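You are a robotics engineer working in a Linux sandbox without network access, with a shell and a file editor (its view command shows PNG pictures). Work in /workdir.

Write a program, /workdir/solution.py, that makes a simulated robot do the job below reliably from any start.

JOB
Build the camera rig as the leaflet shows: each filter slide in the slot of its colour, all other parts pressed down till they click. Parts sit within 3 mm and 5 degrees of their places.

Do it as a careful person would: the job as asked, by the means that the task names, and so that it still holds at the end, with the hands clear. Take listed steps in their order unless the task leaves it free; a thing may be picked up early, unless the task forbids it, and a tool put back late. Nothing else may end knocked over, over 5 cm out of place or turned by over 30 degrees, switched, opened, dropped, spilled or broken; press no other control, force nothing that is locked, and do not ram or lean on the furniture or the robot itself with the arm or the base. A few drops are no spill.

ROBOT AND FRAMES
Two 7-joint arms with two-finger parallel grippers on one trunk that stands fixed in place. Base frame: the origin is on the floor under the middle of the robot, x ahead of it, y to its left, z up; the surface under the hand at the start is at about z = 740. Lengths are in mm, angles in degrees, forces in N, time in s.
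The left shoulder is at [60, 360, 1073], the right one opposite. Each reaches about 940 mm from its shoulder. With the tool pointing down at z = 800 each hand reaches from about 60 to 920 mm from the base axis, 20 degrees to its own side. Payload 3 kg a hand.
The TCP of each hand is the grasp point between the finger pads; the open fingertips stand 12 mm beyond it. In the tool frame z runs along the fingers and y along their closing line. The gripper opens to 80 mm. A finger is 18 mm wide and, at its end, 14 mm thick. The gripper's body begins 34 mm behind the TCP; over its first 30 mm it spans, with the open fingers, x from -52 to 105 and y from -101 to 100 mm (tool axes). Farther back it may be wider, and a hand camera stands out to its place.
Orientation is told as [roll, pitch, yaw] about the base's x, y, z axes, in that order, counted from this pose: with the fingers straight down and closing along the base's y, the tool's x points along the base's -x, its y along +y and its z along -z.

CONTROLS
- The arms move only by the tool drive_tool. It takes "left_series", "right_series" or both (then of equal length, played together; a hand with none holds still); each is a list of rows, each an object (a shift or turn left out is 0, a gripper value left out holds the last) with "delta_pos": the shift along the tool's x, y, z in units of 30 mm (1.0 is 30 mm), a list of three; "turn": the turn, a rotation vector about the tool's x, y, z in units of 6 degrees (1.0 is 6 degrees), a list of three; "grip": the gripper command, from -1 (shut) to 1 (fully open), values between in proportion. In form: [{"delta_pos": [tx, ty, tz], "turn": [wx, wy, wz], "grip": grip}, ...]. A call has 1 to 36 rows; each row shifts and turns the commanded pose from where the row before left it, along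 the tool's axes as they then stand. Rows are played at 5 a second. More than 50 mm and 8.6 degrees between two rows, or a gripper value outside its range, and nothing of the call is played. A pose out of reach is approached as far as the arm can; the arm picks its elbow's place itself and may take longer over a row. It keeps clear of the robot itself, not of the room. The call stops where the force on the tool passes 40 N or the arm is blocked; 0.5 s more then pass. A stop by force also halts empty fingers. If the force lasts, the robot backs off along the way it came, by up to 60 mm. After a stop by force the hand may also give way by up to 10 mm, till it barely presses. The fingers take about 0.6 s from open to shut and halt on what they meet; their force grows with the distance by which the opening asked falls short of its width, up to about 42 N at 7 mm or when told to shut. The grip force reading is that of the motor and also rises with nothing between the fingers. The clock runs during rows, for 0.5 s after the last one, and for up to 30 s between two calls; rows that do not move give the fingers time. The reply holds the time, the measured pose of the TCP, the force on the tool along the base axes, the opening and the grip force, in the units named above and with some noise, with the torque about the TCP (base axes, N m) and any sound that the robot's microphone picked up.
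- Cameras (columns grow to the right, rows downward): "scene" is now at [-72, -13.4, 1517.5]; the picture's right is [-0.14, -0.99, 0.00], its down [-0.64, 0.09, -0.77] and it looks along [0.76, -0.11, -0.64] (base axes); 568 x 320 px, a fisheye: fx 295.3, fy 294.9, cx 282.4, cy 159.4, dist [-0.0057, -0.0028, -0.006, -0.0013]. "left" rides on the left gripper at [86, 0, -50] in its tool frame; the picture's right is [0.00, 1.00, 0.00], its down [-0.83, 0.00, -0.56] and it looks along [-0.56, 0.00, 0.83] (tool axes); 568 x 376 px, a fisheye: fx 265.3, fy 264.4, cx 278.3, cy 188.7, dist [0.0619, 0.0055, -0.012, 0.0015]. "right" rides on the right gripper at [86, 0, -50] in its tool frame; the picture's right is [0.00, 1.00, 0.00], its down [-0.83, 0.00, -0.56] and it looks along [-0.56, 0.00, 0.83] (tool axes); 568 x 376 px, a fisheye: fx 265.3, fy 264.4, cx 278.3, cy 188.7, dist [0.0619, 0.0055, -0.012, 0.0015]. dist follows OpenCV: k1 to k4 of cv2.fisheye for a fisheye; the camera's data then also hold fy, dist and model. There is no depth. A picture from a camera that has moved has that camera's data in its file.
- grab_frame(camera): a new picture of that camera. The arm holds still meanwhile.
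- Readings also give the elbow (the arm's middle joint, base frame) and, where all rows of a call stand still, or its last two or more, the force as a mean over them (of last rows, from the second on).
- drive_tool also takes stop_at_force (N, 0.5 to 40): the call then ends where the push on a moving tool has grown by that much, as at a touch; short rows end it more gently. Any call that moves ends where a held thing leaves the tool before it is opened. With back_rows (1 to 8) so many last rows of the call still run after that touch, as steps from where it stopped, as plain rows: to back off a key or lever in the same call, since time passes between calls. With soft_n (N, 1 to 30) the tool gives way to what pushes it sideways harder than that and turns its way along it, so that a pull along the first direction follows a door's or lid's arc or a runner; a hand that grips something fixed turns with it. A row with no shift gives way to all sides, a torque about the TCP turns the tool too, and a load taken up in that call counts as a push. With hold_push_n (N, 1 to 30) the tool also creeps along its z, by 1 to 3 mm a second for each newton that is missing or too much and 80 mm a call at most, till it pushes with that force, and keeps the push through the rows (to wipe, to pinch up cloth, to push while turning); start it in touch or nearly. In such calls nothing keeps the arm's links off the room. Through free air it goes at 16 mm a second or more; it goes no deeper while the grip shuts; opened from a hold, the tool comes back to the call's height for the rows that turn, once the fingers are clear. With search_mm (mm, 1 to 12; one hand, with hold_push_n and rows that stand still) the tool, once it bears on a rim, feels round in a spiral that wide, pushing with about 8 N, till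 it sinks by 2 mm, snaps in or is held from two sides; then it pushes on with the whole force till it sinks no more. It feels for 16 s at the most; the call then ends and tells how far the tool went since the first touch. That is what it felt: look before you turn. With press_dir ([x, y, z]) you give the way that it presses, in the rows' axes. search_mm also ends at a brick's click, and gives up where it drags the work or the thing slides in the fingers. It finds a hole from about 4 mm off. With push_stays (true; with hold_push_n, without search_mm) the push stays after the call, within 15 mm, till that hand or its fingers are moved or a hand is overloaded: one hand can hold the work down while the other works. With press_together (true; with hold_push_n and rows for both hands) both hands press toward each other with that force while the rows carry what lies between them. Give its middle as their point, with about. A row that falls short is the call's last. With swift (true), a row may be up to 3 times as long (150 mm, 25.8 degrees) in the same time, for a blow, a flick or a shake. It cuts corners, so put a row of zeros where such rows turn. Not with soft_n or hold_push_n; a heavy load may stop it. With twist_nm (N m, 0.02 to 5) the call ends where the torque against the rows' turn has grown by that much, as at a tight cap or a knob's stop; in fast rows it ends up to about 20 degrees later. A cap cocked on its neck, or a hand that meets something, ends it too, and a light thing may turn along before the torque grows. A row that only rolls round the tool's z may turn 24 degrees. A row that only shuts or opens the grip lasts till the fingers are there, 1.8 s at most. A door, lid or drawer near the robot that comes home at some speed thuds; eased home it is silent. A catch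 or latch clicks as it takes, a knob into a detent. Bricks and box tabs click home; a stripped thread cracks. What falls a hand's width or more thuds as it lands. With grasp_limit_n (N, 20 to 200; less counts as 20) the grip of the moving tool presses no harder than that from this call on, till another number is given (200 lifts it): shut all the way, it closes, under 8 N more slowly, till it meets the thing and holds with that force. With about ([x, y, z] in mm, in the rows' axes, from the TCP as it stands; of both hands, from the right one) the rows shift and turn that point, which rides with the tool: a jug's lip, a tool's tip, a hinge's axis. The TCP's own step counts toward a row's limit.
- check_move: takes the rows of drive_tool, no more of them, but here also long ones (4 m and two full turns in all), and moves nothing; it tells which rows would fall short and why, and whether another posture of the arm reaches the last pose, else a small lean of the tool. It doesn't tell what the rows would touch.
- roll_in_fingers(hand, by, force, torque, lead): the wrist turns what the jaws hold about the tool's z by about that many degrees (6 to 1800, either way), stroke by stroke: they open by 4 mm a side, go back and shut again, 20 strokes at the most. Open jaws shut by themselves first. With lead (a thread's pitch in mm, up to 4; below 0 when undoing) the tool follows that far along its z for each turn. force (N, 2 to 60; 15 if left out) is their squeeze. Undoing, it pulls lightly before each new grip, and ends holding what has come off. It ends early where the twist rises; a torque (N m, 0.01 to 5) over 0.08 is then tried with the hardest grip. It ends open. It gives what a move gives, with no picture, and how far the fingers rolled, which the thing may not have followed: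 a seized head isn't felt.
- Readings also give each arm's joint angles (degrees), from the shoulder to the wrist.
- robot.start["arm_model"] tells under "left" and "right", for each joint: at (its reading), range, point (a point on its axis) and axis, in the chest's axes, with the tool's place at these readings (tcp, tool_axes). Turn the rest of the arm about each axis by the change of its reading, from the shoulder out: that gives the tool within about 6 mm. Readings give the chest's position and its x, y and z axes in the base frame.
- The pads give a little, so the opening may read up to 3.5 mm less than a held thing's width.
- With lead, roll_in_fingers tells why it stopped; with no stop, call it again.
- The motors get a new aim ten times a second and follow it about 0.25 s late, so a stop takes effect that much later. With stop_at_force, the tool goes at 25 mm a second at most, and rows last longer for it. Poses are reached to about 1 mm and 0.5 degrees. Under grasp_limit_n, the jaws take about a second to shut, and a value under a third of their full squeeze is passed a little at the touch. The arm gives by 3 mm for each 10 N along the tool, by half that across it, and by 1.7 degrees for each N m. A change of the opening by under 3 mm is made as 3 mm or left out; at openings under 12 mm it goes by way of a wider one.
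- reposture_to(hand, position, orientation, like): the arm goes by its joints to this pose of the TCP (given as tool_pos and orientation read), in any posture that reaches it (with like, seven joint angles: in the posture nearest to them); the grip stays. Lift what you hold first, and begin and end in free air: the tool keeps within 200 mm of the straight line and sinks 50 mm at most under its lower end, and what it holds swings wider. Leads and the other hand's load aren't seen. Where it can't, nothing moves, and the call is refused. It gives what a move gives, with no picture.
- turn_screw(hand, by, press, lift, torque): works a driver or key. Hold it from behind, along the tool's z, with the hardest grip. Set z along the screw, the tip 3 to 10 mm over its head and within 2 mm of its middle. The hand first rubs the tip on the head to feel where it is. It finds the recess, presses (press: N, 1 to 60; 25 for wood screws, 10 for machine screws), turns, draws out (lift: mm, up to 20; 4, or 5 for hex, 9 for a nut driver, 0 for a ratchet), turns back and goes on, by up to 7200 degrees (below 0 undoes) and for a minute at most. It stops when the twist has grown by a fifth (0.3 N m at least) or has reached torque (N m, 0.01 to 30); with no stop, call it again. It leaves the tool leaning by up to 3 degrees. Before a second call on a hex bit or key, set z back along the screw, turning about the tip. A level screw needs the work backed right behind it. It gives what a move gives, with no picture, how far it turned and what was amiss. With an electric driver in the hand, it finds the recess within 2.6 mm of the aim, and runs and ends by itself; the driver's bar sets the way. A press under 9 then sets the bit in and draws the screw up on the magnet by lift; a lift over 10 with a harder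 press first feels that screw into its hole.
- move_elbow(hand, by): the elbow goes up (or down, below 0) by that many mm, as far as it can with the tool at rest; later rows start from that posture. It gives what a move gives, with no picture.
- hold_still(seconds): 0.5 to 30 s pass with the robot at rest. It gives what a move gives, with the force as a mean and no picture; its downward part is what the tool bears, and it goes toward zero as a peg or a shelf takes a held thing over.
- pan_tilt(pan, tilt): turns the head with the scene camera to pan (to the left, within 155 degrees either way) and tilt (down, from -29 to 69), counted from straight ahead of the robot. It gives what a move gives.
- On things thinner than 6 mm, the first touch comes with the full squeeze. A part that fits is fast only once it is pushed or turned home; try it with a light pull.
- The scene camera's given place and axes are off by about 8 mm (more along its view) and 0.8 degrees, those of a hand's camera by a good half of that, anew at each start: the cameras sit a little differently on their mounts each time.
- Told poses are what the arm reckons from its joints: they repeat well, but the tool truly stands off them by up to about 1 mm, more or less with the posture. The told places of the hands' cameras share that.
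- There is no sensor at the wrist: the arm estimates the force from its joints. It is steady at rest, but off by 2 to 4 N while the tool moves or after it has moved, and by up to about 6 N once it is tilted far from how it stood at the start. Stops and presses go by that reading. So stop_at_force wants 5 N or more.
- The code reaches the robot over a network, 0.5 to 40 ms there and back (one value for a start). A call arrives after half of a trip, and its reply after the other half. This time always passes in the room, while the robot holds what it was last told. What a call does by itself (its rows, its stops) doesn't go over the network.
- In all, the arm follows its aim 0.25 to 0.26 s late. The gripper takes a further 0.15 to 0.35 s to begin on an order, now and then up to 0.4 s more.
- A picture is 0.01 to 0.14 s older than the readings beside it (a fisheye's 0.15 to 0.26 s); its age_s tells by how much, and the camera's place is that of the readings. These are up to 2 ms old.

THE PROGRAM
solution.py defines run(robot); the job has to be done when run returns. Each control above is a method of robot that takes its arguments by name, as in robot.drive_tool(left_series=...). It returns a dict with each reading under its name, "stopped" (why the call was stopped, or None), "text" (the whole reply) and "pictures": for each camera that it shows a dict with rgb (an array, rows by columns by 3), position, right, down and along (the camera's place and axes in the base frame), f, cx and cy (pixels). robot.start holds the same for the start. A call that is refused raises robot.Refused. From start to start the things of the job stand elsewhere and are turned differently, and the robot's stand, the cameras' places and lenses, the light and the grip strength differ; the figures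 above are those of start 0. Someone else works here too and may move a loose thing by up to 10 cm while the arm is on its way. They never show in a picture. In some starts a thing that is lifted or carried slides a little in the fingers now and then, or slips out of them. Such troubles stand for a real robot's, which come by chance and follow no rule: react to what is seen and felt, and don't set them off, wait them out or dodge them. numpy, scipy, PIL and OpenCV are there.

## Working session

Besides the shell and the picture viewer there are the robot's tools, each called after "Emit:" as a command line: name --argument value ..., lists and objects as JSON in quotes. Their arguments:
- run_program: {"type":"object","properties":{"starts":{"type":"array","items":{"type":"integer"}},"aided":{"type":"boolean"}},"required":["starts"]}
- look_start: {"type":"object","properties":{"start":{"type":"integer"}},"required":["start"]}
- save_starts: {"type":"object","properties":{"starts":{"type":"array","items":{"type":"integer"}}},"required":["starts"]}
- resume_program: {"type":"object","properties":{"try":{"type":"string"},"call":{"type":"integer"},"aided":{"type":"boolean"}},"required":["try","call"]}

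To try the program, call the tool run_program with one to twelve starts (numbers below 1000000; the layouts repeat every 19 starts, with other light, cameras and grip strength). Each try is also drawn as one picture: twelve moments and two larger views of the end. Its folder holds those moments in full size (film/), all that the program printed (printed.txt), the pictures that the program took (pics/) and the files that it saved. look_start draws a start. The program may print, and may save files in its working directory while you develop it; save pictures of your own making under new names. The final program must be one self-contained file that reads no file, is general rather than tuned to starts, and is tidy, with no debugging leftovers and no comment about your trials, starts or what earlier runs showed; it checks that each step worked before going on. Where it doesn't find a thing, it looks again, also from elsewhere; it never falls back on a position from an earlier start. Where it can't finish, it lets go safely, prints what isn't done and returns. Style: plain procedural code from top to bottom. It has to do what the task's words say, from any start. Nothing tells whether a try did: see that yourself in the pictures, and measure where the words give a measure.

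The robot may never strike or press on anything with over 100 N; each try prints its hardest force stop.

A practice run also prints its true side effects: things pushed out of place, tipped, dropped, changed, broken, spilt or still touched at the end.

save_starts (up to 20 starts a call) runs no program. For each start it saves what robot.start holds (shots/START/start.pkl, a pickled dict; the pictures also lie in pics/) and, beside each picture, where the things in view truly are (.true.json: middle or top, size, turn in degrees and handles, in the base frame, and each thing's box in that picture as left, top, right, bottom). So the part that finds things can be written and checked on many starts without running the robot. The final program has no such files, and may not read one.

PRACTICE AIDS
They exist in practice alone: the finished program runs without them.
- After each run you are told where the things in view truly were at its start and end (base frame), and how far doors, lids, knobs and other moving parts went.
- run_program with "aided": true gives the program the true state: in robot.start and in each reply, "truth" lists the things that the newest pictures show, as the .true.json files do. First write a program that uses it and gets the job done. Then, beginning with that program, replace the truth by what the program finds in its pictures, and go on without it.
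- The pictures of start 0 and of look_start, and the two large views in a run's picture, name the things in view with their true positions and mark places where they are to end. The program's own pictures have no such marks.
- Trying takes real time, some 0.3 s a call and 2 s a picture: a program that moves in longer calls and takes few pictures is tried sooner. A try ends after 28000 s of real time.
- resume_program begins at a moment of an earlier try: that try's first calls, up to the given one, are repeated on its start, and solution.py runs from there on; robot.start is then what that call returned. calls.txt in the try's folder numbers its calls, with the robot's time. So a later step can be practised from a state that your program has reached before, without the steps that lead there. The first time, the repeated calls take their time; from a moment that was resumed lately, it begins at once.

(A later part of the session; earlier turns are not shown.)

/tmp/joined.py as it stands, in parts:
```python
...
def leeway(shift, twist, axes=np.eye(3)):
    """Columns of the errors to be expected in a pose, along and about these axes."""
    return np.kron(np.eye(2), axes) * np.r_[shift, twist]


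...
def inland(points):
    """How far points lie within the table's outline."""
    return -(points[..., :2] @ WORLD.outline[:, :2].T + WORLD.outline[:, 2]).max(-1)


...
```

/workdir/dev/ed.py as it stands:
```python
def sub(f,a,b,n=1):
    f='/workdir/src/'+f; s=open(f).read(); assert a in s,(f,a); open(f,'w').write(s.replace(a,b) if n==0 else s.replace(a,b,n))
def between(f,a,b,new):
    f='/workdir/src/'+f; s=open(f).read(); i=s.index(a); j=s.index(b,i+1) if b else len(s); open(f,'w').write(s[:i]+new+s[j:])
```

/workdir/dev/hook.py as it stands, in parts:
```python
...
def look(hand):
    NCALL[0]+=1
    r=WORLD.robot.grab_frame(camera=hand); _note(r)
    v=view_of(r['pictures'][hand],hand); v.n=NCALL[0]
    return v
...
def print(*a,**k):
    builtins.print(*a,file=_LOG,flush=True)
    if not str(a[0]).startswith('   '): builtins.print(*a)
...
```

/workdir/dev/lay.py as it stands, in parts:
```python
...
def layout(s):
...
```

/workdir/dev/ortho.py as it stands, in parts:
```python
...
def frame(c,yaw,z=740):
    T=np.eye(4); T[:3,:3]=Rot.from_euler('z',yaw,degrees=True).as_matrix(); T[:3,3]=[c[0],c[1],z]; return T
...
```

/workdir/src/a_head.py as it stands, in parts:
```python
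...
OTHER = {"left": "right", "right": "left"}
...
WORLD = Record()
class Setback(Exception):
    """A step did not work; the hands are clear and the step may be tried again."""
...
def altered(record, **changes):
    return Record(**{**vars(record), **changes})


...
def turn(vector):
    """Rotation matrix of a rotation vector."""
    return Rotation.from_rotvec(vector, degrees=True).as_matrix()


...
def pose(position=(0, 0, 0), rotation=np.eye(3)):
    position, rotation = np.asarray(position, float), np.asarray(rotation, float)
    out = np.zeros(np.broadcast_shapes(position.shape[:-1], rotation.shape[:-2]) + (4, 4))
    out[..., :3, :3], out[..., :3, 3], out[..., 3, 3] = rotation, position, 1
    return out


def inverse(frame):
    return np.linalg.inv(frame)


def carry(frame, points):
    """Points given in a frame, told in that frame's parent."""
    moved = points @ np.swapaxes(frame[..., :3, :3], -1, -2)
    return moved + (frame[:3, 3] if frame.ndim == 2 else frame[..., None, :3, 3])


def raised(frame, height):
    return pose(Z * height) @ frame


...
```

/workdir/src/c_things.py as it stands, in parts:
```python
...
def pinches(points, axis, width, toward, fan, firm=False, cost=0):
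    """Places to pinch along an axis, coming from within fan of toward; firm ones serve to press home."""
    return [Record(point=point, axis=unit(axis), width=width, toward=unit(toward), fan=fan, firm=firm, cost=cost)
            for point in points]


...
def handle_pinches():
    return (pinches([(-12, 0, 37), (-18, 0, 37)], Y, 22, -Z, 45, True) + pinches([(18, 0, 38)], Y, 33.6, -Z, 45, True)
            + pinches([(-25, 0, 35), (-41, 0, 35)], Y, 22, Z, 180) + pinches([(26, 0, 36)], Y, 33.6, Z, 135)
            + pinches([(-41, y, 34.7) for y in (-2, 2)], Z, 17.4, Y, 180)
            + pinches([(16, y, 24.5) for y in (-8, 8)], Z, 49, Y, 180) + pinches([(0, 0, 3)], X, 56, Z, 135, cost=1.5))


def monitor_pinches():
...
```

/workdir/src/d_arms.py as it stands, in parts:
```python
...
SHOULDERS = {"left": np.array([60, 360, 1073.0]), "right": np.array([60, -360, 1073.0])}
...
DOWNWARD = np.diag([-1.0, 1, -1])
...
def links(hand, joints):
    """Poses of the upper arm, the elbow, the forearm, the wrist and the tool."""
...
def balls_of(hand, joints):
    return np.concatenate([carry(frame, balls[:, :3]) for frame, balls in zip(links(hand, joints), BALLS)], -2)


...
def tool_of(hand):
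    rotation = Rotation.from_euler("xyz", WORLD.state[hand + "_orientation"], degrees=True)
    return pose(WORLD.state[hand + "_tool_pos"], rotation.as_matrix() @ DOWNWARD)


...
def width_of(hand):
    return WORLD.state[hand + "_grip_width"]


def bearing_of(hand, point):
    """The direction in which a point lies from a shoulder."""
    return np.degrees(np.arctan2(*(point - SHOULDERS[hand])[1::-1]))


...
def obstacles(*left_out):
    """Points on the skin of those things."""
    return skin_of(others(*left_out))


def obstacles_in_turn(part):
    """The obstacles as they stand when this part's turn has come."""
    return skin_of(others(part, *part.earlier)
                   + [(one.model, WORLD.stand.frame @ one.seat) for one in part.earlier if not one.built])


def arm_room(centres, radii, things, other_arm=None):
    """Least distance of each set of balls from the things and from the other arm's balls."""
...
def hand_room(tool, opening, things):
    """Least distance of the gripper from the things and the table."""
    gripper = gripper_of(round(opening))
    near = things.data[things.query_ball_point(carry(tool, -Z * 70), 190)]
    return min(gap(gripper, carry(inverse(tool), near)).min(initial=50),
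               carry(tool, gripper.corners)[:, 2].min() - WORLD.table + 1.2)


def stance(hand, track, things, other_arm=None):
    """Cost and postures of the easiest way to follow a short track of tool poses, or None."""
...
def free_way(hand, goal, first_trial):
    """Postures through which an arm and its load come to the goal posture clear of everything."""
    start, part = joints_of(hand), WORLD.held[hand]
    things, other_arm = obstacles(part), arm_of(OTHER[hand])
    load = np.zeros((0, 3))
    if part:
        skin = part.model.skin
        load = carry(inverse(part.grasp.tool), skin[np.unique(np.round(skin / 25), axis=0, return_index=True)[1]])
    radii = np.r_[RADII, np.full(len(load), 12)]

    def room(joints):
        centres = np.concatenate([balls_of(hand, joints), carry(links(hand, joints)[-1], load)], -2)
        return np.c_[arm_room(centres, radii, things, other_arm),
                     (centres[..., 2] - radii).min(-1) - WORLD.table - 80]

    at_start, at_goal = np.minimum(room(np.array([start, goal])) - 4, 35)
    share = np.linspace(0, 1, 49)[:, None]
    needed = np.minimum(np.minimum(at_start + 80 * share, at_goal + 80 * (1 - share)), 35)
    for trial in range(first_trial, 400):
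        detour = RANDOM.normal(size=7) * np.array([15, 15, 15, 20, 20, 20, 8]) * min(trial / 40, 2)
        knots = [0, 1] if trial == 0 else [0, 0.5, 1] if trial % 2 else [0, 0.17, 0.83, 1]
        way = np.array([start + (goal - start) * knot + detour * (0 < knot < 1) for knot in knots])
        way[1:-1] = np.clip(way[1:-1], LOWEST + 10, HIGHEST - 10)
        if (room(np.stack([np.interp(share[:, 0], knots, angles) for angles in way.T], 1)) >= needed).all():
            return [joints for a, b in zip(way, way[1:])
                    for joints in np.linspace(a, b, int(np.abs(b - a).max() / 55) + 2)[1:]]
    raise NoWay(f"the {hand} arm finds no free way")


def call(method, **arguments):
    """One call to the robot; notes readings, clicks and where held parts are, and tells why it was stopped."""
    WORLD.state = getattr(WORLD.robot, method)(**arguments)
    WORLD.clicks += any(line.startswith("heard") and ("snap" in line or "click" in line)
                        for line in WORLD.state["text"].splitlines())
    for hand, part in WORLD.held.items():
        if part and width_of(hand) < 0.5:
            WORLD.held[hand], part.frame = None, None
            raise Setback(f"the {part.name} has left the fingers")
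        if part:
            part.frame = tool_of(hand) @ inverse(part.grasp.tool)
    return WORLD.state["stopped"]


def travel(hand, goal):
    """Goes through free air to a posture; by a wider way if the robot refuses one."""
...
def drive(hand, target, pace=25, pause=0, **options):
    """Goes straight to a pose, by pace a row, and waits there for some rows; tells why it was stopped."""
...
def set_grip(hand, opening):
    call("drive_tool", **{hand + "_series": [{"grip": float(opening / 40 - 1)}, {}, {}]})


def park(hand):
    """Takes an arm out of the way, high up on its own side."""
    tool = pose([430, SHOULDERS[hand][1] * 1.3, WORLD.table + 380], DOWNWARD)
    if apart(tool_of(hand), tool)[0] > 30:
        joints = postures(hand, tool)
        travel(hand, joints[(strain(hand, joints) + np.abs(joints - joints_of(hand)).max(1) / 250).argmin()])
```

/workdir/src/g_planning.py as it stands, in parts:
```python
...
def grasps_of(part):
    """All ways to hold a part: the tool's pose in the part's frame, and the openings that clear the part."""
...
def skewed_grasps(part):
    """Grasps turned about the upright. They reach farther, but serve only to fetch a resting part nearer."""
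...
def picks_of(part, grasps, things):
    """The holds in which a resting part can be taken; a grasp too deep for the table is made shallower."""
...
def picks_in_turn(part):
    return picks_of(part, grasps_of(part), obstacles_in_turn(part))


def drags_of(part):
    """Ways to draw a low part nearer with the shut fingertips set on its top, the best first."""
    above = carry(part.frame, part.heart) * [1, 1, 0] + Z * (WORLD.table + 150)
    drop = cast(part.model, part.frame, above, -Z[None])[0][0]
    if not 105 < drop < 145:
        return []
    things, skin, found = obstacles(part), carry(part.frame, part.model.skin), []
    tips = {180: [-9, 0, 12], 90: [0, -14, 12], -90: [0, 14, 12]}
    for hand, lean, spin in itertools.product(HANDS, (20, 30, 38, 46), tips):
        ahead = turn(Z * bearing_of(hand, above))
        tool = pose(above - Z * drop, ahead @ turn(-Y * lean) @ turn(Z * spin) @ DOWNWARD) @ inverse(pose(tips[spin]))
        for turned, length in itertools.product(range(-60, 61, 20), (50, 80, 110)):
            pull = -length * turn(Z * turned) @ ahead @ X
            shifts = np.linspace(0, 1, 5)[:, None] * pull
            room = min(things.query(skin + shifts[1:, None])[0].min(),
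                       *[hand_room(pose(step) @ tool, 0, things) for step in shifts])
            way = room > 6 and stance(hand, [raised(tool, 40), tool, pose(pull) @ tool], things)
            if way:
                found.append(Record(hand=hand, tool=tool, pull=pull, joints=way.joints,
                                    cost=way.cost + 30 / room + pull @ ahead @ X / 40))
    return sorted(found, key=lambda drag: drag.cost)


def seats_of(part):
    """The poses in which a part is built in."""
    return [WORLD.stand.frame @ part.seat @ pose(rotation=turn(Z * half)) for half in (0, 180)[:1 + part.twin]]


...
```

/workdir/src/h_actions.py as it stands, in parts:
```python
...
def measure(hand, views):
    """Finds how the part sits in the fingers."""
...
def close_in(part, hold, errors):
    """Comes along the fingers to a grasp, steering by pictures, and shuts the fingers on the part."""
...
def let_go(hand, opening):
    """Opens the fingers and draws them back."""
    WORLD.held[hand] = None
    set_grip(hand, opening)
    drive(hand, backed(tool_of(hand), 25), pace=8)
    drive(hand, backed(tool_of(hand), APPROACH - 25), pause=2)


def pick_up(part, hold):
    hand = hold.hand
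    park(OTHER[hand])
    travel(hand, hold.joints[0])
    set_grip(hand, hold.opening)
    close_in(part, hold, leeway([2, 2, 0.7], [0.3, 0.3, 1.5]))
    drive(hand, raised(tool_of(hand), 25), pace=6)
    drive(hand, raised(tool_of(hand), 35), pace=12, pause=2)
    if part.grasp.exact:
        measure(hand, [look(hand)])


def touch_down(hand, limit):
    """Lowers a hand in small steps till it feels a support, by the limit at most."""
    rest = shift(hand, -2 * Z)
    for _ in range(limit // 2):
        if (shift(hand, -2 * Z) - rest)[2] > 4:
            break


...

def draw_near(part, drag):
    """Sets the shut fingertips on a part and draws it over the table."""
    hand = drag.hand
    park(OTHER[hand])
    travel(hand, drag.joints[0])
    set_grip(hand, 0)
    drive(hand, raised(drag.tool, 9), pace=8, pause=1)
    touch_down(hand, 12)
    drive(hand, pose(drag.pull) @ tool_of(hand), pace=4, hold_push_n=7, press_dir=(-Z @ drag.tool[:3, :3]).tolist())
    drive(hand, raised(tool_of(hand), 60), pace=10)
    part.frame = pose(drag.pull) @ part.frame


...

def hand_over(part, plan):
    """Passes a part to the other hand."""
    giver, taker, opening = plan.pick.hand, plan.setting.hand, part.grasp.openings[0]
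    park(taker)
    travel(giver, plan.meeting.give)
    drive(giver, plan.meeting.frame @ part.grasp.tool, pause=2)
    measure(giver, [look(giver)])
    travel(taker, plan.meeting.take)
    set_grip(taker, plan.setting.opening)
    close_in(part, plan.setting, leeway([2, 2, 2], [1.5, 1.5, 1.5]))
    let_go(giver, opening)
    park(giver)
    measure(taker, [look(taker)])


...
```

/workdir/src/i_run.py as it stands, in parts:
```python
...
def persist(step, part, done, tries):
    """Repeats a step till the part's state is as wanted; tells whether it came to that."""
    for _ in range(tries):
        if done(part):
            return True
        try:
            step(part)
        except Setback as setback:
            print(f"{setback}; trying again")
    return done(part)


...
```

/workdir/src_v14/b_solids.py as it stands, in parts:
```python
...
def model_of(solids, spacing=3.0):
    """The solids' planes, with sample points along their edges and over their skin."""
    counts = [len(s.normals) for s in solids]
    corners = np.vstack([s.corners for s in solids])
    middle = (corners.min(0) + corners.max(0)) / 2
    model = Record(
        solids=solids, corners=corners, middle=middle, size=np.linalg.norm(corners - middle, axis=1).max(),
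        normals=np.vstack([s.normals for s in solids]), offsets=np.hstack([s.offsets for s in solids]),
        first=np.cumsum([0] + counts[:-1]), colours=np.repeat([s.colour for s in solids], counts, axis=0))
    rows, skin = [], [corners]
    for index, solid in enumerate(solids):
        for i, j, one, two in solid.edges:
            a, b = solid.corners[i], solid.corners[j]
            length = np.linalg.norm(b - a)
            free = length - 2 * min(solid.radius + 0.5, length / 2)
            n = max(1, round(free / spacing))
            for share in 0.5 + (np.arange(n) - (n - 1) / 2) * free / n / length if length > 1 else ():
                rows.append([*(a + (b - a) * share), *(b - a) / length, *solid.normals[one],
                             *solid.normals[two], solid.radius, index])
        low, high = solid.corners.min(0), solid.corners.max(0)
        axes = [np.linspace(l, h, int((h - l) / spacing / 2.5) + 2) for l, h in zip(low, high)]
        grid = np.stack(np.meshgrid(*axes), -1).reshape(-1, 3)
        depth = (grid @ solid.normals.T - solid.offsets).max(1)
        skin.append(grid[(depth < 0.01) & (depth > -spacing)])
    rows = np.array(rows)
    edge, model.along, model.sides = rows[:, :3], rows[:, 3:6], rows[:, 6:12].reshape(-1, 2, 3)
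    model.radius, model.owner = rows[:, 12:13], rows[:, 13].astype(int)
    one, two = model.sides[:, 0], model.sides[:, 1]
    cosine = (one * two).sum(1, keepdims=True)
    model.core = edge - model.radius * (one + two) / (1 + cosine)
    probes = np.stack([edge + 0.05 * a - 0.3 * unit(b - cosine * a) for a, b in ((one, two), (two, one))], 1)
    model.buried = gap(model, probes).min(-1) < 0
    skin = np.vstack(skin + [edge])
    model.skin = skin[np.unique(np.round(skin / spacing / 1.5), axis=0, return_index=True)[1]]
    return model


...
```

```bash
cd /workdir && export OMP_NUM_THREADS=1 OPENBLAS_NUM_THREADS=1 && cat > /tmp/e4.py <<'E'
exec(open('/workdir/dev/ed.py').read())
sub('b_solids.py','''    rows, skin = [], [corners]
''','''    rows, skin = [], []
''')
sub('b_solids.py','''        skin.append(grid[(depth < 0.01) & (depth > -spacing)])
''','''        points = np.vstack([solid.corners, grid[(depth < 0.01) & (depth > -spacing)],
                            *[row[:3] for row in rows if row[13] == index]])
        core = np.clip(points, low + solid.radius, high - solid.radius)
        skin.append(core + (points - core) / np.maximum(np.linalg.norm(points - core, axis=1, keepdims=True)
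                                                        / (solid.radius + 1e-9), 1))
''')
sub('b_solids.py','skin = np.vstack(skin + [edge])','skin = np.vstack(skin)')
sub('c_things.py','''pinches([(0, 0, 3)], X, 56, Z, 135, cost=1.5))''','''pinches([(0, 0, 3)], X, 56, Z, 135, cost=1.5)
            + pinches([(23, 20.5, 52.7)], X, 37.6, -Y - Z, 15, cost=5)
            + pinches([(23, -20.5, 52.7)], X, 37.6, Y - Z, 15, cost=5))''')
sub('g_planning.py','''    return picks_of(part, grasps_of(part), obstacles_in_turn(part))''','''    """The holds, good enough to carry a part, that are open when its turn has come."""
    return [pick for pick in picks_of(part, grasps_of(part), obstacles_in_turn(part)) if pick.cost < 7]''')
between('g_planning.py','def drags_of','def seats_of','''def fingertips_on(part):
    """Ways to set the shut fingertips on the top of a part that lies flat, told as grasps."""
    top = carry(part.frame, part.model.corners)[:, 2].max()
    point = np.r_[carry(part.frame, part.heart)[:2], top - 2]
    return [Record(tool=inverse(part.frame) @ pose(point, turn(Z * bearing) @ turn(-Y * lean) @ turn(Z * 180) @ DOWNWARD)
                   @ pose([9, 0, -12]), width=0, openings=[0], exact=False, cost=0)
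            for bearing in range(-60, 61, 15) for lean in (20, 30, 40) if top < WORLD.table + 28]


def hauls_of(part):
    """Holds with which to draw a resting part nearer over the table, each with its pull; the best first."""
    things, skin, found = obstacles(part), carry(part.frame, part.model.skin), []
    for hold in picks_of(part, grasps_of(part) + skewed_grasps(part) + fingertips_on(part), things)[:12]:
        tool = part.frame @ hold.grasp.tool
        for turned, length in itertools.product(range(-60, 61, 20), (40, 70, 100, 130)):
            pull = -length * turn(Z * (bearing_of(hold.hand, tool[:3, 3]) + turned)) @ X
            steps = np.linspace(0.15, 1, 6)[:, None] * pull
            room = things.query(skin + steps[:, None])[0].min(1)
            if (room.min() > 6 and inland(skin + pull).min() > 40
                    and min(hand_room(pose(step + 6 * Z) @ tool, hold.opening, things) for step in steps) > 5
                    and stance(hold.hand, [tool, pose(pull / 2) @ tool, pose(pull) @ tool], things)):
                found.append(altered(hold, pull=pull, cost=hold.cost + 100 / room[-1]
                                     - length * np.cos(np.radians(turned)) / 40))
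    return sorted(found, key=lambda hold: hold.cost)


''')
between('h_actions.py','def pick_up','def touch_down','''def come_to(hold):
    park(OTHER[hold.hand])
    travel(hold.hand, hold.joints[0])
    set_grip(hold.hand, hold.opening)


def pick_up(part, hold):
    hand = hold.hand
    come_to(hold)
    close_in(part, hold, leeway([2, 2, 0.7], [0.3, 0.3, 1.5]))
    drive(hand, raised(tool_of(hand), 25), pace=6)
    drive(hand, raised(tool_of(hand), 35), pace=12, pause=2)
    measure(hand, [look(hand)])


''')
between('h_actions.py','def draw_near','def hand_over','''def draw_near(part, hold):
    """Draws a part over the table, in a pinch or under the shut fingertips."""
    hand = hold.hand
    come_to(hold)
    if hold.opening:
        close_in(part, hold, leeway([2, 2, 0.7], [0.3, 0.3, 1.5]))
        start = tool_of(hand)
        drive(hand, pose(hold.pull / 10 + 5 * Z) @ start, pace=3)
        drive(hand, pose(hold.pull + 5 * Z) @ start, pace=5, pause=1)
        drive(hand, pose(hold.pull) @ start, pace=3)
        let_go(hand, hold.opening)
    else:
        tool = part.frame @ hold.grasp.tool
        drive(hand, raised(tool, 9), pace=8, pause=1)
        touch_down(hand, 14)
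        drive(hand, pose(hold.pull) @ tool_of(hand), pace=5, hold_push_n=7, press_dir=(-Z @ tool[:3, :3]).tolist())
        drive(hand, raised(tool_of(hand), 60), pace=10)
        part.frame = pose(hold.pull) @ part.frame


def fetch(part):
    """Takes up, or draws nearer, a part from whose place no way leads to the rig."""
    picks = picks_of(part, grasps_of(part), obstacles(part))
    hauls = [] if picks and picks[0].cost < 5.5 else hauls_of(part)
    if hauls:
        draw_near(part, hauls[0])
    elif picks:
        pick_up(part, picks[0])
    else:
        raise Setback(f"no hand gets at the {part.name}")


''')
sub('d_arms.py','''        if part and width_of(hand) < 0.5:''','''        if part and (width_of(hand) < 0.5 or "left the tool" in (WORLD.state["stopped"] or "")):''')
between('d_arms.py','''    def room(joints):''','''    at_start''','''    def room(joints):
        """Room from things and from the table; and for a load, from where it would be lost if it fell."""
        loaded = carry(links(hand, joints)[-1], load)
        centres = np.concatenate([balls_of(hand, joints), loaded], -2)
        columns = [arm_room(centres, radii, things, other_arm), (centres[..., 2] - radii).min(-1) - WORLD.table - 70]
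        if part:
            middle = loaded.mean(1)
            columns += [inland(middle) - 70, WORLD.table + 350 - middle[:, 2],
                        770 - np.linalg.norm(middle[:, :2] - SHOULDERS[hand][:2], axis=1)]
        return np.stack(columns, 1)

''')
sub('i_run.py','''    for _ in range(tries):
        if done(part):
            return True
''','''    for _ in range(tries):
        if done(part):
            return True
''')
E
python3 /tmp/e4.py; cat > /tmp/t.py <<'E'
exec(open('/workdir/dev/lay.py').read())
d=lambda h:'%s %s tilt %2.0f o%d c%.1f e%.0f %s'%(h.hand[0],h.grasp.tool[:3,3].round(),np.degrees(np.arccos(-(h.frame@h.grasp.tool)[2,2].clip(-1,1))),h.opening,h.cost,h.joints[1,3],getattr(h,'pull',''))
for s,i in ((9,5),(13,6),(13,2),(10,1),(4,6)):
    layout(s); p=WORLD.parts[i]; print(s,p.name,len(picks_in_turn(p)))
    for gone in (0,1):
        t0=time.time(); P=picks_of(p,grasps_of(p),obstacles(p)); print('  ',len(P),*[d(h) for h in P[:2]],time.time()-t0,sep=' | ')
        t0=time.time(); D=hauls_of(p); print('  hauls',len(D),*[d(h) for h in D[:2]],time.time()-t0,sep=' | ')
        if s!=10: break
        WORLD.parts[0].frame=None
E
python3 /tmp/t.py
```

```text
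9 handle 0
   | 4 | l [23. 20. 53.] tilt 30 o60 c8.4 e59  | l [23. 20. 53.] tilt 60 o60 c10.3 e61  | 0.06989812850952148
  hauls | 241 | l [23. 20. 53.] tilt 30 o60 c7.0 e59 [-93.83  89.98   0.  ] | l [23. 20. 53.] tilt 30 o60 c7.3 e59 [-72.17  69.22   0.  ] | 4.806839227676392
13 monitor 0
   | 0 | 0.1824958324432373
  hauls | 212 | r [ 1. 28. 36.] tilt 30 o0 c2.8 e58 [ -68.52 -110.47    0.  ] | r [ 0. 28. 36.] tilt 30 o0 c2.9 e60 [ -68.46 -110.51    0.  ] | 8.241507530212402
13 matte box 0
   | 1 | r [ 38. -56.  62.] tilt 55 o24 c15.1 e32  | 0.1902766227722168
  hauls | 97 | r [38.  2. 88.] tilt 30 o43 c7.0 e38 [-117.23  -56.19    0.  ] | r [38.  2. 88.] tilt 30 o43 c7.0 e38 [-129.38  -12.71    0.  ] | 13.266839981079102
10 battery 0
   | 1 | l [-6. 12. 35.] tilt 30 o80 c10.6 e35  | 0.1943361759185791
  hauls | 0 | 0.954383373260498
   | 2 | l [ 0. 12. 35.] tilt 45 o80 c9.7 e34  | l [-6. 12. 35.] tilt 30 o80 c10.6 e35  | 0.06601357460021973
  hauls | 73 | l [ 0. 12. 35.] tilt 15 o80 c6.8 e38 [-121.97   44.98    0.  ] | l [ 0. 12. 35.] tilt 15 o80 c6.9 e38 [-99.23  83.98   0.  ] | 1.1428394317626953
4 monitor 2
   | 7 | r [34.  8. 42.] tilt 16 o69 c6.7 e44  | r [34.  8. 42.] tilt 16 o69 c6.7 e45  | 0.13607048988342285
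  hauls | 228 | r [ 1. 29. 38.] tilt 40 o0 c1.6 e67 [-119.46  -51.27    0.  ] | r [-1. 28. 36.] tilt 30 o0 c1.7 e71 [-119.4   -51.41    0.  ] | 6.100687503814697
```

```bash
cd /workdir && ls && cat dev/mk.sh && wc -l src/*.py && cat src/a_head.py src/b_solids.py src/c_things.py
```

```text
__pycache__
dev
pics
runs
shots
solution.py
src
src_v14
start0
cd /workdir; cat src/*.py dev/common.py dev/hook.py $@ > solution.py; python3 -m py_compile solution.py
   93 src/a_head.py
  140 src/b_solids.py
  190 src/c_things.py
  258 src/d_arms.py
  230 src/e_vision.py
  210 src/f_finding.py
  195 src/g_planning.py
  256 src/h_actions.py
   81 src/i_run.py
 1653 total
"""Builds the camera rig of the leaflet with two arms.

Every thing is a small solid model that is found in the hand cameras' pictures and fitted to
their edges. A part is picked up, passed to the other hand where it has to be turned, measured
in the fingers, set into its socket and pressed home. Lengths are in mm, angles in degrees.
"""
import functools
import itertools
from types import SimpleNamespace as Record

import cv2
import numpy as np
from numpy.lib.stride_tricks import sliding_window_view
from scipy.linalg import block_diag
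from scipy.spatial import ConvexHull, cKDTree
from scipy.spatial.transform import Rotation

X, Y, Z = np.eye(3)
HANDS = ("left", "right")
OTHER = {"left": "right", "right": "left"}
RANDOM = np.random.default_rng(0)
WORLD = Record()


class Setback(Exception):
    """A step did not work; the hands are clear and the step may be tried again."""


class NoWay(Setback):
    """An arm cannot get to a posture."""


def altered(record, **changes):
    return Record(**{**vars(record), **changes})


# ---------------------------------------------------------------- poses

def unit(v):
    v = np.asarray(v, float)
    return v / np.maximum(np.linalg.norm(v, axis=-1, keepdims=True), 1e-9)


def turn(vector):
    """Rotation matrix of a rotation vector."""
    return Rotation.from_rotvec(vector, degrees=True).as_matrix()


def turn_of(rotation):
    return Rotation.from_matrix(rotation).as_rotvec(degrees=True)


def pose(position=(0, 0, 0), rotation=np.eye(3)):
    position, rotation = np.asarray(position, float), np.asarray(rotation, float)
    out = np.zeros(np.broadcast_shapes(position.shape[:-1], rotation.shape[:-2]) + (4, 4))
    out[..., :3, :3], out[..., :3, 3], out[..., 3, 3] = rotation, position, 1
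    return out


def inverse(frame):
    return np.linalg.inv(frame)


def carry(frame, points):
    """Points given in a frame, told in that frame's parent."""
    moved = points @ np.swapaxes(frame[..., :3, :3], -1, -2)
    return moved + (frame[:3, 3] if frame.ndim == 2 else frame[..., None, :3, 3])


def raised(frame, height):
    return pose(Z * height) @ frame


def backed(tool, distance):
    """A tool's pose drawn back along its fingers."""
    return tool @ pose(-Z * distance)


def nudge(frame, step, pivot):
    """The frame shifted by step[:3] and turned by step[3:] about the pivot."""
    return pose(pivot + step[:3], turn(step[3:])) @ pose(-pivot) @ frame


def middle_of(thing):
    return carry(thing.frame, thing.model.middle)


def apart(a, b, point=np.zeros(3)):
    """Distance at a point and angle between two poses of one thing."""
    return (np.linalg.norm(carry(a, point) - carry(b, point)),
            np.linalg.norm(turn_of(a[:3, :3].T @ b[:3, :3])))


# ---------------------------------------------------------------- solid models

# Colours of upturned faces, relative to the table's.
BLACK, GREY, LIGHT_GREY = (.22, .22, .23), (.4, .41, .45), (.53, .56, .6)
SILVER, PAPER, WOOD = (1.05, 1.07, 1.1), (1.0, 1.0, 1.0), (.66, .45, .32)
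RED, GREEN, ORANGE, BLUE, NAVY = (.9, .26, .25), (.35, .85, .45), (1.2, .68, .32), (.4, .65, 1.2), (.18, .24, .36)


def loft(near, far, colour, radius=0.0):
    """The convex solid between two polygons, its edges rounded by the radius."""
    near, far, n = np.array(near, float), np.array(far, float), len(near)
    corners = np.vstack([near, far])
    normals = np.vstack([np.cross(np.roll(near, -1, 0) - near, far - near),
                         np.cross(near[1] - near[0], near[2] - near[1]),
                         np.cross(far[1] - far[0], far[2] - far[1])])
    anchors = np.vstack([near, near[:1], far[:1]])
    normals = unit(normals) * np.sign(((anchors - corners.mean(0)) * normals).sum(1))[:, None]
    edges = []
    for i in range(n):
        j = (i + 1) % n
        edges += [(i, j, i, n), (n + i, n + j, i, n + 1), (j, n + j, i, j)]
    return Record(corners=corners, normals=normals, offsets=(normals * anchors).sum(1),
                  edges=edges, colour=colour, radius=radius)


def box(x0, x1, half, z0, z1, colour, radius=0.0, y=0.0):
    """A box that reaches by half to either side of y."""
    outline = [(x0, y - half), (x1, y - half), (x1, y + half), (x0, y + half)]
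    return [loft([(*p, z0) for p in outline], [(*p, z1) for p in outline], colour, radius)]


def rim(x0, x1, half, z0, z1, wall, colour):
    """Four walls round a pocket."""
    return (box(x0, x0 + wall, half, z0, z1, colour) + box(x1 - wall, x1, half, z0, z1, colour)
            + box(x0 + wall, x1 - wall, wall / 2, z0, z1, colour, y=half - wall / 2)
            + box(x0 + wall, x1 - wall, wall / 2, z0, z1, colour, y=wall / 2 - half))


def window(x0, x1, half, z0, z1, side, low, high, colour):
    """An upright frame with bars of these widths."""
    return (box(x0, x1, half, z0, z0 + low, colour) + box(x0, x1, half, z1 - high, z1, colour)
            + box(x0, x1, side / 2, z0 + low, z1 - high, colour, y=half - side / 2)
            + box(x0, x1, side / 2, z0 + low, z1 - high, colour, y=side / 2 - half))


def rod(axis, start, end, middle, size, colour, sides=12, radius=0.0):
    """A round bar along an axis; middle holds its two other coordinates."""
    angles = np.arange(sides) * 2 * np.pi / sides
    ring = middle + size * 2 / (1 + np.cos(np.pi / sides)) * np.c_[np.cos(angles), np.sin(angles)]
    return [loft(np.insert(ring, axis, start, 1), np.insert(ring, axis, end, 1), colour, radius)]


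def hood(x0, x1, back, front, wall, colour):
    """Four flaring walls between two rectangles, each given as (half, bottom, top)."""
    def outline(x, half, z0, z1, inset):
        half, z0, z1 = half - inset, z0 + inset, z1 - inset
        return np.array([(x, -half, z0), (x, half, z0), (x, half, z1), (x, -half, z1)])

    ends = [(outline(x, *size, 0), outline(x, *size, wall)) for x, size in ((x0, back), (x1, front))]
    return [loft(*[[out[i - 1], out[i], inn[i], inn[i - 1]] for out, inn in ends], colour)
            for i in range(4)]


def placed(solids, frame):
    """The solids moved to a pose."""
    return [loft(*np.split(carry(frame, s.corners), 2), s.colour, s.radius) for s in solids]


def gap(model, points):
    """Distance (a lower bound, negative inside) from points to each solid of a model."""
    return np.maximum.reduceat(points @ model.normals.T - model.offsets, model.first, axis=-1)


def model_of(solids, spacing=3.0):
    """The solids' planes, with sample points along their edges and over their skin."""
    counts = [len(s.normals) for s in solids]
    corners = np.vstack([s.corners for s in solids])
    middle = (corners.min(0) + corners.max(0)) / 2
    model = Record(
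        solids=solids, corners=corners, middle=middle, size=np.linalg.norm(corners - middle, axis=1).max(),
        normals=np.vstack([s.normals for s in solids]), offsets=np.hstack([s.offsets for s in solids]),
        first=np.cumsum([0] + counts[:-1]), colours=np.repeat([s.colour for s in solids], counts, axis=0))
    rows, skin = [], []
    for index, solid in enumerate(solids):
        for i, j, one, two in solid.edges:
            a, b = solid.corners[i], solid.corners[j]
            length = np.linalg.norm(b - a)
            free = length - 2 * min(solid.radius + 0.5, length / 2)
            n = max(1, round(free / spacing))
            for share in 0.5 + (np.arange(n) - (n - 1) / 2) * free / n / length if length > 1 else ():
                rows.append([*(a + (b - a) * share), *(b - a) / length, *solid.normals[one],
                             *solid.normals[two], solid.radius, index])
        low, high = solid.corners.min(0), solid.corners.max(0)
        axes = [np.linspace(l, h, int((h - l) / spacing / 2.5) + 2) for l, h in zip(low, high)]
        grid = np.stack(np.meshgrid(*axes), -1).reshape(-1, 3)
        depth = (grid @ solid.normals.T - solid.offsets).max(1)
        points = np.vstack([solid.corners, grid[(depth < 0.01) & (depth > -spacing)],
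                            *[row[:3] for row in rows if row[13] == index]])
        core = np.clip(points, low + solid.radius, high - solid.radius)
        skin.append(core + (points - core) / np.maximum(np.linalg.norm(points - core, axis=1, keepdims=True)
                                                        / (solid.radius + 1e-9), 1))
    rows = np.array(rows)
    edge, model.along, model.sides = rows[:, :3], rows[:, 3:6], rows[:, 6:12].reshape(-1, 2, 3)
    model.radius, model.owner = rows[:, 12:13], rows[:, 13].astype(int)
    one, two = model.sides[:, 0], model.sides[:, 1]
    cosine = (one * two).sum(1, keepdims=True)
    model.core = edge - model.radius * (one + two) / (1 + cosine)
    probes = np.stack([edge + 0.05 * a - 0.3 * unit(b - cosine * a) for a, b in ((one, two), (two, one))], 1)
    model.buried = gap(model, probes).min(-1) < 0
    skin = np.vstack(skin)
    model.skin = skin[np.unique(np.round(skin / spacing / 1.5), axis=0, return_index=True)[1]]
    return model


def cast(model, frame, origin, rays, skip=None):
    """Depth and colour where rays first meet a placed model; skip names a solid for each ray."""
    depth, colour = np.full(len(rays), np.inf), np.zeros((len(rays), 3))
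    origin, local = carry(inverse(frame), origin), rays @ frame[:3, :3]
    ahead = local @ (model.middle - origin)
    near = np.flatnonzero((np.sum((model.middle - origin) ** 2) - ahead ** 2 < model.size ** 2)
                          & (ahead > -model.size))
    if len(near):
        slope = (model.normals @ local[near].T + 1e-9).astype(np.float32)
        reach = (model.offsets - model.normals @ origin).astype(np.float32)[:, None] / slope
        entries, exits = np.where(slope < 0, reach, -np.inf), np.where(slope < 0, np.inf, reach)
        entry = np.maximum.reduceat(entries, model.first)
        entry[(entry > np.minimum.reduceat(exits, model.first)) | (entry < 0)] = np.inf
        if skip is not None:
            entry[skip[near], np.arange(len(near))] = np.inf
        depth[near] = first = entry.min(0)
        own = np.arange(len(slope))[:, None] >= model.first[entry.argmin(0)]
        face = (own & (entries == first)).argmax(0)
        colour[near] = shade(model.colours[face], model.normals[face] @ frame[2, :3])
    return depth, colour


def shade(colours, upward):
    return colours * np.maximum(0.56 + 0.44 * upward[:, None], 0.4)




# ---------------------------------------------------------------- the things
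# A part's frame has its origin under the middle of its foot and, once built in, the stand's axes.

def stand_solids():
    solids = (box(-150, 150, 58, 0, 14, GREY, 3) + box(-60, 40, 42, 14, 42, GREY, 2)
              + box(89, 133, 42, 15, 35, GREY, 1.5) + box(-127, -77, 42, 15, 35, GREY, 1.5)
              + rim(-54, 34, 26, 42, 48, 3.4, SILVER) + rim(90.5, 133.5, 34, 35, 41, 3.4, SILVER)
              + rim(-124, -80, 30, 35, 49, 3.4, BLACK))
    for y in (-30, 30):
        solids += rod(0, -144, 147, (y, 25), 7.3, SILVER)
    for x in (-102, 112):
        solids += rod(1, -51, -42, (x, 25), 6.8, RED)
    return solids


def camera_solids():
    return (box(-40, 40, 22, 0, 7, SILVER) + box(-50, 40, 28, 7, 71, LIGHT_GREY, 4)
            + rim(-37, 27, 17.6, 71, 76.5, 3.4, SILVER) + rod(0, 40, 44, (0, 39), 25, SILVER, 20)
            + rod(0, 44, 54, (0, 39), 24.5, BLACK, 20) + rod(0, 54, 100, (0, 39), 26, BLACK, 20, 2)
            + box(-13, 30, 28.1, 28.6, 48.4, BLACK) + rod(1, -28.1, 28.1, (-30, 41), 6.3, RED))


def battery_solids():
    return (box(-18, 18, 26, 0, 2.5, BLACK) + box(-17.8, 17.8, 25.8, 2.5, 69.6, BLACK, 1)
            + box(-15.5, 15.5, 25.9, 56, 66, GREEN))


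def matte_solids():
    solids = (box(-17.5, 17.5, 30, 0, 7, SILVER) + box(-18.5, 18.5, 46, 7, 12, BLACK)
              + hood(18.5, 36.4, (45.2, 12, 89), (58.2, 9, 89), 3, BLACK))
    for x0, x1 in ((-18.5, -14.5), (-4.7, 4.7), (14.5, 18.5)):
        solids += window(x0, x1, 46, 12, 89, 14, 5.5, 11, BLACK)
    for y in (-44, 44):
        solids += (box(-18.5, 18.5, 2, 12, 89, BLACK, y=y) + box(-16.2, -3, 2.2, 57, 89.2, ORANGE, y=y)
                   + box(3, 16.2, 2.2, 57, 89.2, BLUE, y=y))
    return solids


def slide_solids(colour):
    glass = tuple(0.55 * np.array(colour) + 0.65)
    return (window(-3, 3, 40, 0, 71.3, 7.5, 7.5, 7.5, colour) + box(-0.8, 0.8, 32.5, 7.5, 63.8, glass)
            + box(-3, 3, 13.7, 71.3, 98, colour))


def handle_solids():
    return (box(-28, 28, 14, 0, 6, SILVER) + box(5, 25.5, 10, 6, 26, BLACK, 1)
            + box(4.2, 41.8, 16.8, 26, 44, BLACK, 1) + rim(4.2, 41.8, 16.8, 44, 49, 3, SILVER)
            + box(-52, 4.2, 11, 26, 43.4, WOOD, 5))


def monitor_solids():
    return (box(-15, 15, 13, 0, 6, SILVER) + box(-8, 8, 5.6, 6, 13, BLACK)
            + box(-46, 46, 8, 13, 71, BLACK, 3.5) + box(-42, 42, 0.1, 17, 67, NAVY, y=-8))


def holder_solids():
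    return (box(-42, 42, 50, 0, 4.5, GREY) + rim(-31.3, -16.7, 44.5, 4.5, 21, 3.4, GREY)
            + rim(16.7, 31.3, 44.5, 4.5, 21, 3.4, GREY))


def leaflet_solids():
    """The two large dark pictures at the leaflet's foot, by which it is known."""
    prints = box(12, 189, 0.2, 18, 87, GREY) + box(-138, -56, 0.2, 25, 64, GREY)
    return placed(prints, pose([0, -100, 0], turn(-30 * X)))


def easel_solids():
    return [loft(*[[(x, -100, 0), (x, 100, 0), (x, 57, 270)] for x in (-212, 212)], PAPER)]


def pinches(points, axis, width, toward, fan, firm=False, cost=0):
    """Places to pinch along an axis, coming from within fan of toward; firm ones serve to press home."""
    return [Record(point=point, axis=unit(axis), width=width, toward=unit(toward), fan=fan, firm=firm, cost=cost)
            for point in points]


def camera_pinches():
    return (pinches([(-15, 0, 58), (0, 0, 58), (15, 0, 58)], Y, 56, -Z, 45, True)
            + pinches([(-35, 0, 39)], Y, 56, X, 75) + pinches([(0, 0, 20)], Y, 56, Z, 45)
            + pinches([(66, 0, 39), (86, 0, 39)], Z, 52, -Y, 180)
            + pinches([(66, 0, 39), (86, 0, 39)], Y, 52, -Z, 180))


def battery_pinches():
    return (pinches([(x, 0, 56) for x in (-5, 0, 5)], Y, 52, -Z, 60, True)
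            + pinches([(0, 0, 56)], X, 36, -Z, 60, True)
            + pinches([(0, 0, 14), (0, 0, 35)], Y, 52, Z, 135)
            + pinches([(0, y, z) for y in (-12, 12) for z in (14, 56)], X, 36, Z, 180)
            + pinches([(0, y, 34.8) for y in (-12, 12)], Z, 69.6, Y, 180, cost=2))


def matte_pinches():
    found = (pinches([(9, y, 88) for y in (-14, 0, 14)], X, 55, -Z, 30, True)
             + pinches([(35, y, 87.5) for y in (-30, 0, 30)], Z, 3, -X, 60)
             + pinches([(35, y, 10.7) for y in (-30, 0, 30)], (3, 0, 18), 3, (-18, 0, 3), 60)
             + pinches([(-10, 0, 83.5)], Z, 11, X, 45) + pinches([(-10, 0, 8.7)], Z, 17.5, X, 45))
    for side in (-1, 1):
        found += (pinches([(-10, 39 * side, 48)], Y, 14, X, 45)
                  + pinches([(35, 55.7 * side, z) for z in (35, 62)], (-13, 18 * side, 0), 2.5, (-18, -13 * side, 0), 60))
    return found


def slide_pinches():
    return (pinches([(0, 0, 92)], Y, 27.4, -Z, 60, True) + pinches([(0, 0, 88)], Y, 27.4, Z, 120)
            + pinches([(0, -27, 35.6), (0, 27, 35.6)], Z, 71.3, X, 180, cost=1))


def handle_pinches():
    return (pinches([(-12, 0, 37), (-18, 0, 37)], Y, 22, -Z, 45, True) + pinches([(18, 0, 38)], Y, 33.6, -Z, 45, True)
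            + pinches([(-25, 0, 35), (-41, 0, 35)], Y, 22, Z, 180) + pinches([(26, 0, 36)], Y, 33.6, Z, 135)
            + pinches([(-41, y, 34.7) for y in (-2, 2)], Z, 17.4, Y, 180)
            + pinches([(16, y, 24.5) for y in (-8, 8)], Z, 49, Y, 180) + pinches([(0, 0, 3)], X, 56, Z, 135, cost=1.5)
            + pinches([(23, 20.5, 52.7)], X, 37.6, -Y - Z, 15, cost=5)
            + pinches([(23, -20.5, 52.7)], X, 37.6, Y - Z, 15, cost=5))


def monitor_pinches():
    return (pinches([(x, 0, 58) for x in (-10, 0, 10)], Y, 16, -Z, 45, True)
            + pinches([(-33, 0, 42), (33, 0, 42)], Y, 16, Z, 180)
            + pinches([(x, y, 42) for x in (-34, 34) for y in (-5, 5)], Z, 58, Y, 180)
            + pinches([(0, 0, -1)], X, 30, Z, 135, cost=2))


def rests_of(model, heart, twin):
    """The poses, over a table's origin, in which a model can lie."""
    hull, found = ConvexHull(model.corners), []
    for down in hull.equations[:, :3]:
        height = model.corners @ down
        tilt = Rotation.align_vectors([-Z], [down])[0].as_matrix()
        feet = (model.corners[height > height.max() - 0.3] - heart) @ tilt.T
        margin = -ConvexHull(feet[:, :2], qhull_options="QJ").equations[:, 2].max()
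        found.append((margin, down, pose([*-(tilt @ model.middle)[:2], height.max()], tilt)))
    rests, downs = [], []
    for margin, down, rest in sorted(found, key=lambda entry: -entry[0]):
        if margin > 2.5 and all(down @ other < 0.97 for other in downs):
            rests.append(rest)
            downs += [down, down * [-1, -1, 1]] if twin else [down]
    return rests


def thing_of(name, solids, sites=(), seat=None, depth=0, twin=False, spacing=3.0, sure=1.25):
    """A part has a seat on the stand, in a socket of this depth; a twin looks the same turned half round.

    A match that scores more than sure counts as the thing.
    """
    model = model_of(solids, spacing)
    heart = np.average([s.corners.mean(0) for s in solids], axis=0,
                       weights=[ConvexHull(s.corners).volume for s in solids])
    return Record(name=name, model=model, heart=heart, sites=sites, seat=seat and pose(seat), depth=depth,
                  twin=twin, sure=sure, rests=rests_of(model, heart, twin) if seat else [pose()],
                  frame=None, built=False, grasps=None, slide=name.endswith("slide"), telling=np.ones(4, np.float32))


def make_things():
    """The stand, the leaflet, the slides' holder, and the parts in the leaflet's order."""
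    parts = [
        thing_of("camera", camera_solids(), camera_pinches(), (-10, 0, 42), 6),
        thing_of("battery", battery_solids(), battery_pinches(), (-102, 0, 35), 14, twin=True),
        thing_of("matte box", matte_solids(), matte_pinches(), (112, 0, 35), 6),
        thing_of("blue slide", slide_solids(BLUE), slide_pinches(), (121.5, 0, 47), 77, twin=True, sure=0.95),
        thing_of("orange slide", slide_solids(ORANGE), slide_pinches(), (102.5, 0, 47), 77, twin=True, sure=0.95),
        thing_of("handle", handle_solids(), handle_pinches(), (-15, 0, 113), 5.5),
        thing_of("monitor", monitor_solids(), monitor_pinches(), (8, 0, 157), 5)]
    for index, part in enumerate(parts):
        part.earlier = parts[:index]
        if part.slide:
            part.rests = [part.rests[0], pose([0, 0, 4.5])]
            part.telling = np.float32([0, 1, 0, 0] if "orange" in part.name else [0, 0, 1, 0])
    return (thing_of("stand", stand_solids(), spacing=4.0, sure=1.0), thing_of("leaflet", leaflet_solids(), sure=1.0),
            thing_of("holder", holder_solids(), twin=True, sure=1.05), parts)


@functools.lru_cache(maxsize=None)
def gripper_of(opening, swept=True):
    """The gripper in the tool's frame; swept, it is a little fuller and covers the way that it retreats."""
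    def outline(x, y0, y1, z):
        return [(-x, y0, z), (x, y0, z), (x, y1, z), (-x, y1, z)]

    solids, inner, back = [], opening / 2, -200 if swept else -86
    for side in (-1, 1):
        solids += box(-9, 9, 7, -7, 12, BLACK, y=side * (inner + 7))
        solids.append(loft(outline(9.5, side * inner, side * (inner + 17), -7),
                           outline(12, side * (inner if swept else inner + 10), side * (inner + 34), -34), SILVER))
    solids.append(loft(outline(21 + 3 * swept, -103, 103, -34), outline(31 + 3 * swept, -106, 106, -70), PAPER))
    solids += (box(-35, 35, 107, -170, -70, PAPER) + box(-58, -25, 20, back, -43, BLACK)
               + box(70, 118, 16, back, -42, BLACK) + box(25, 70, 10, back - 16, -68, BLACK)
               + box(-50, 50, 50, -230, -112, PAPER))
    return model_of(solids, 5.0)
```

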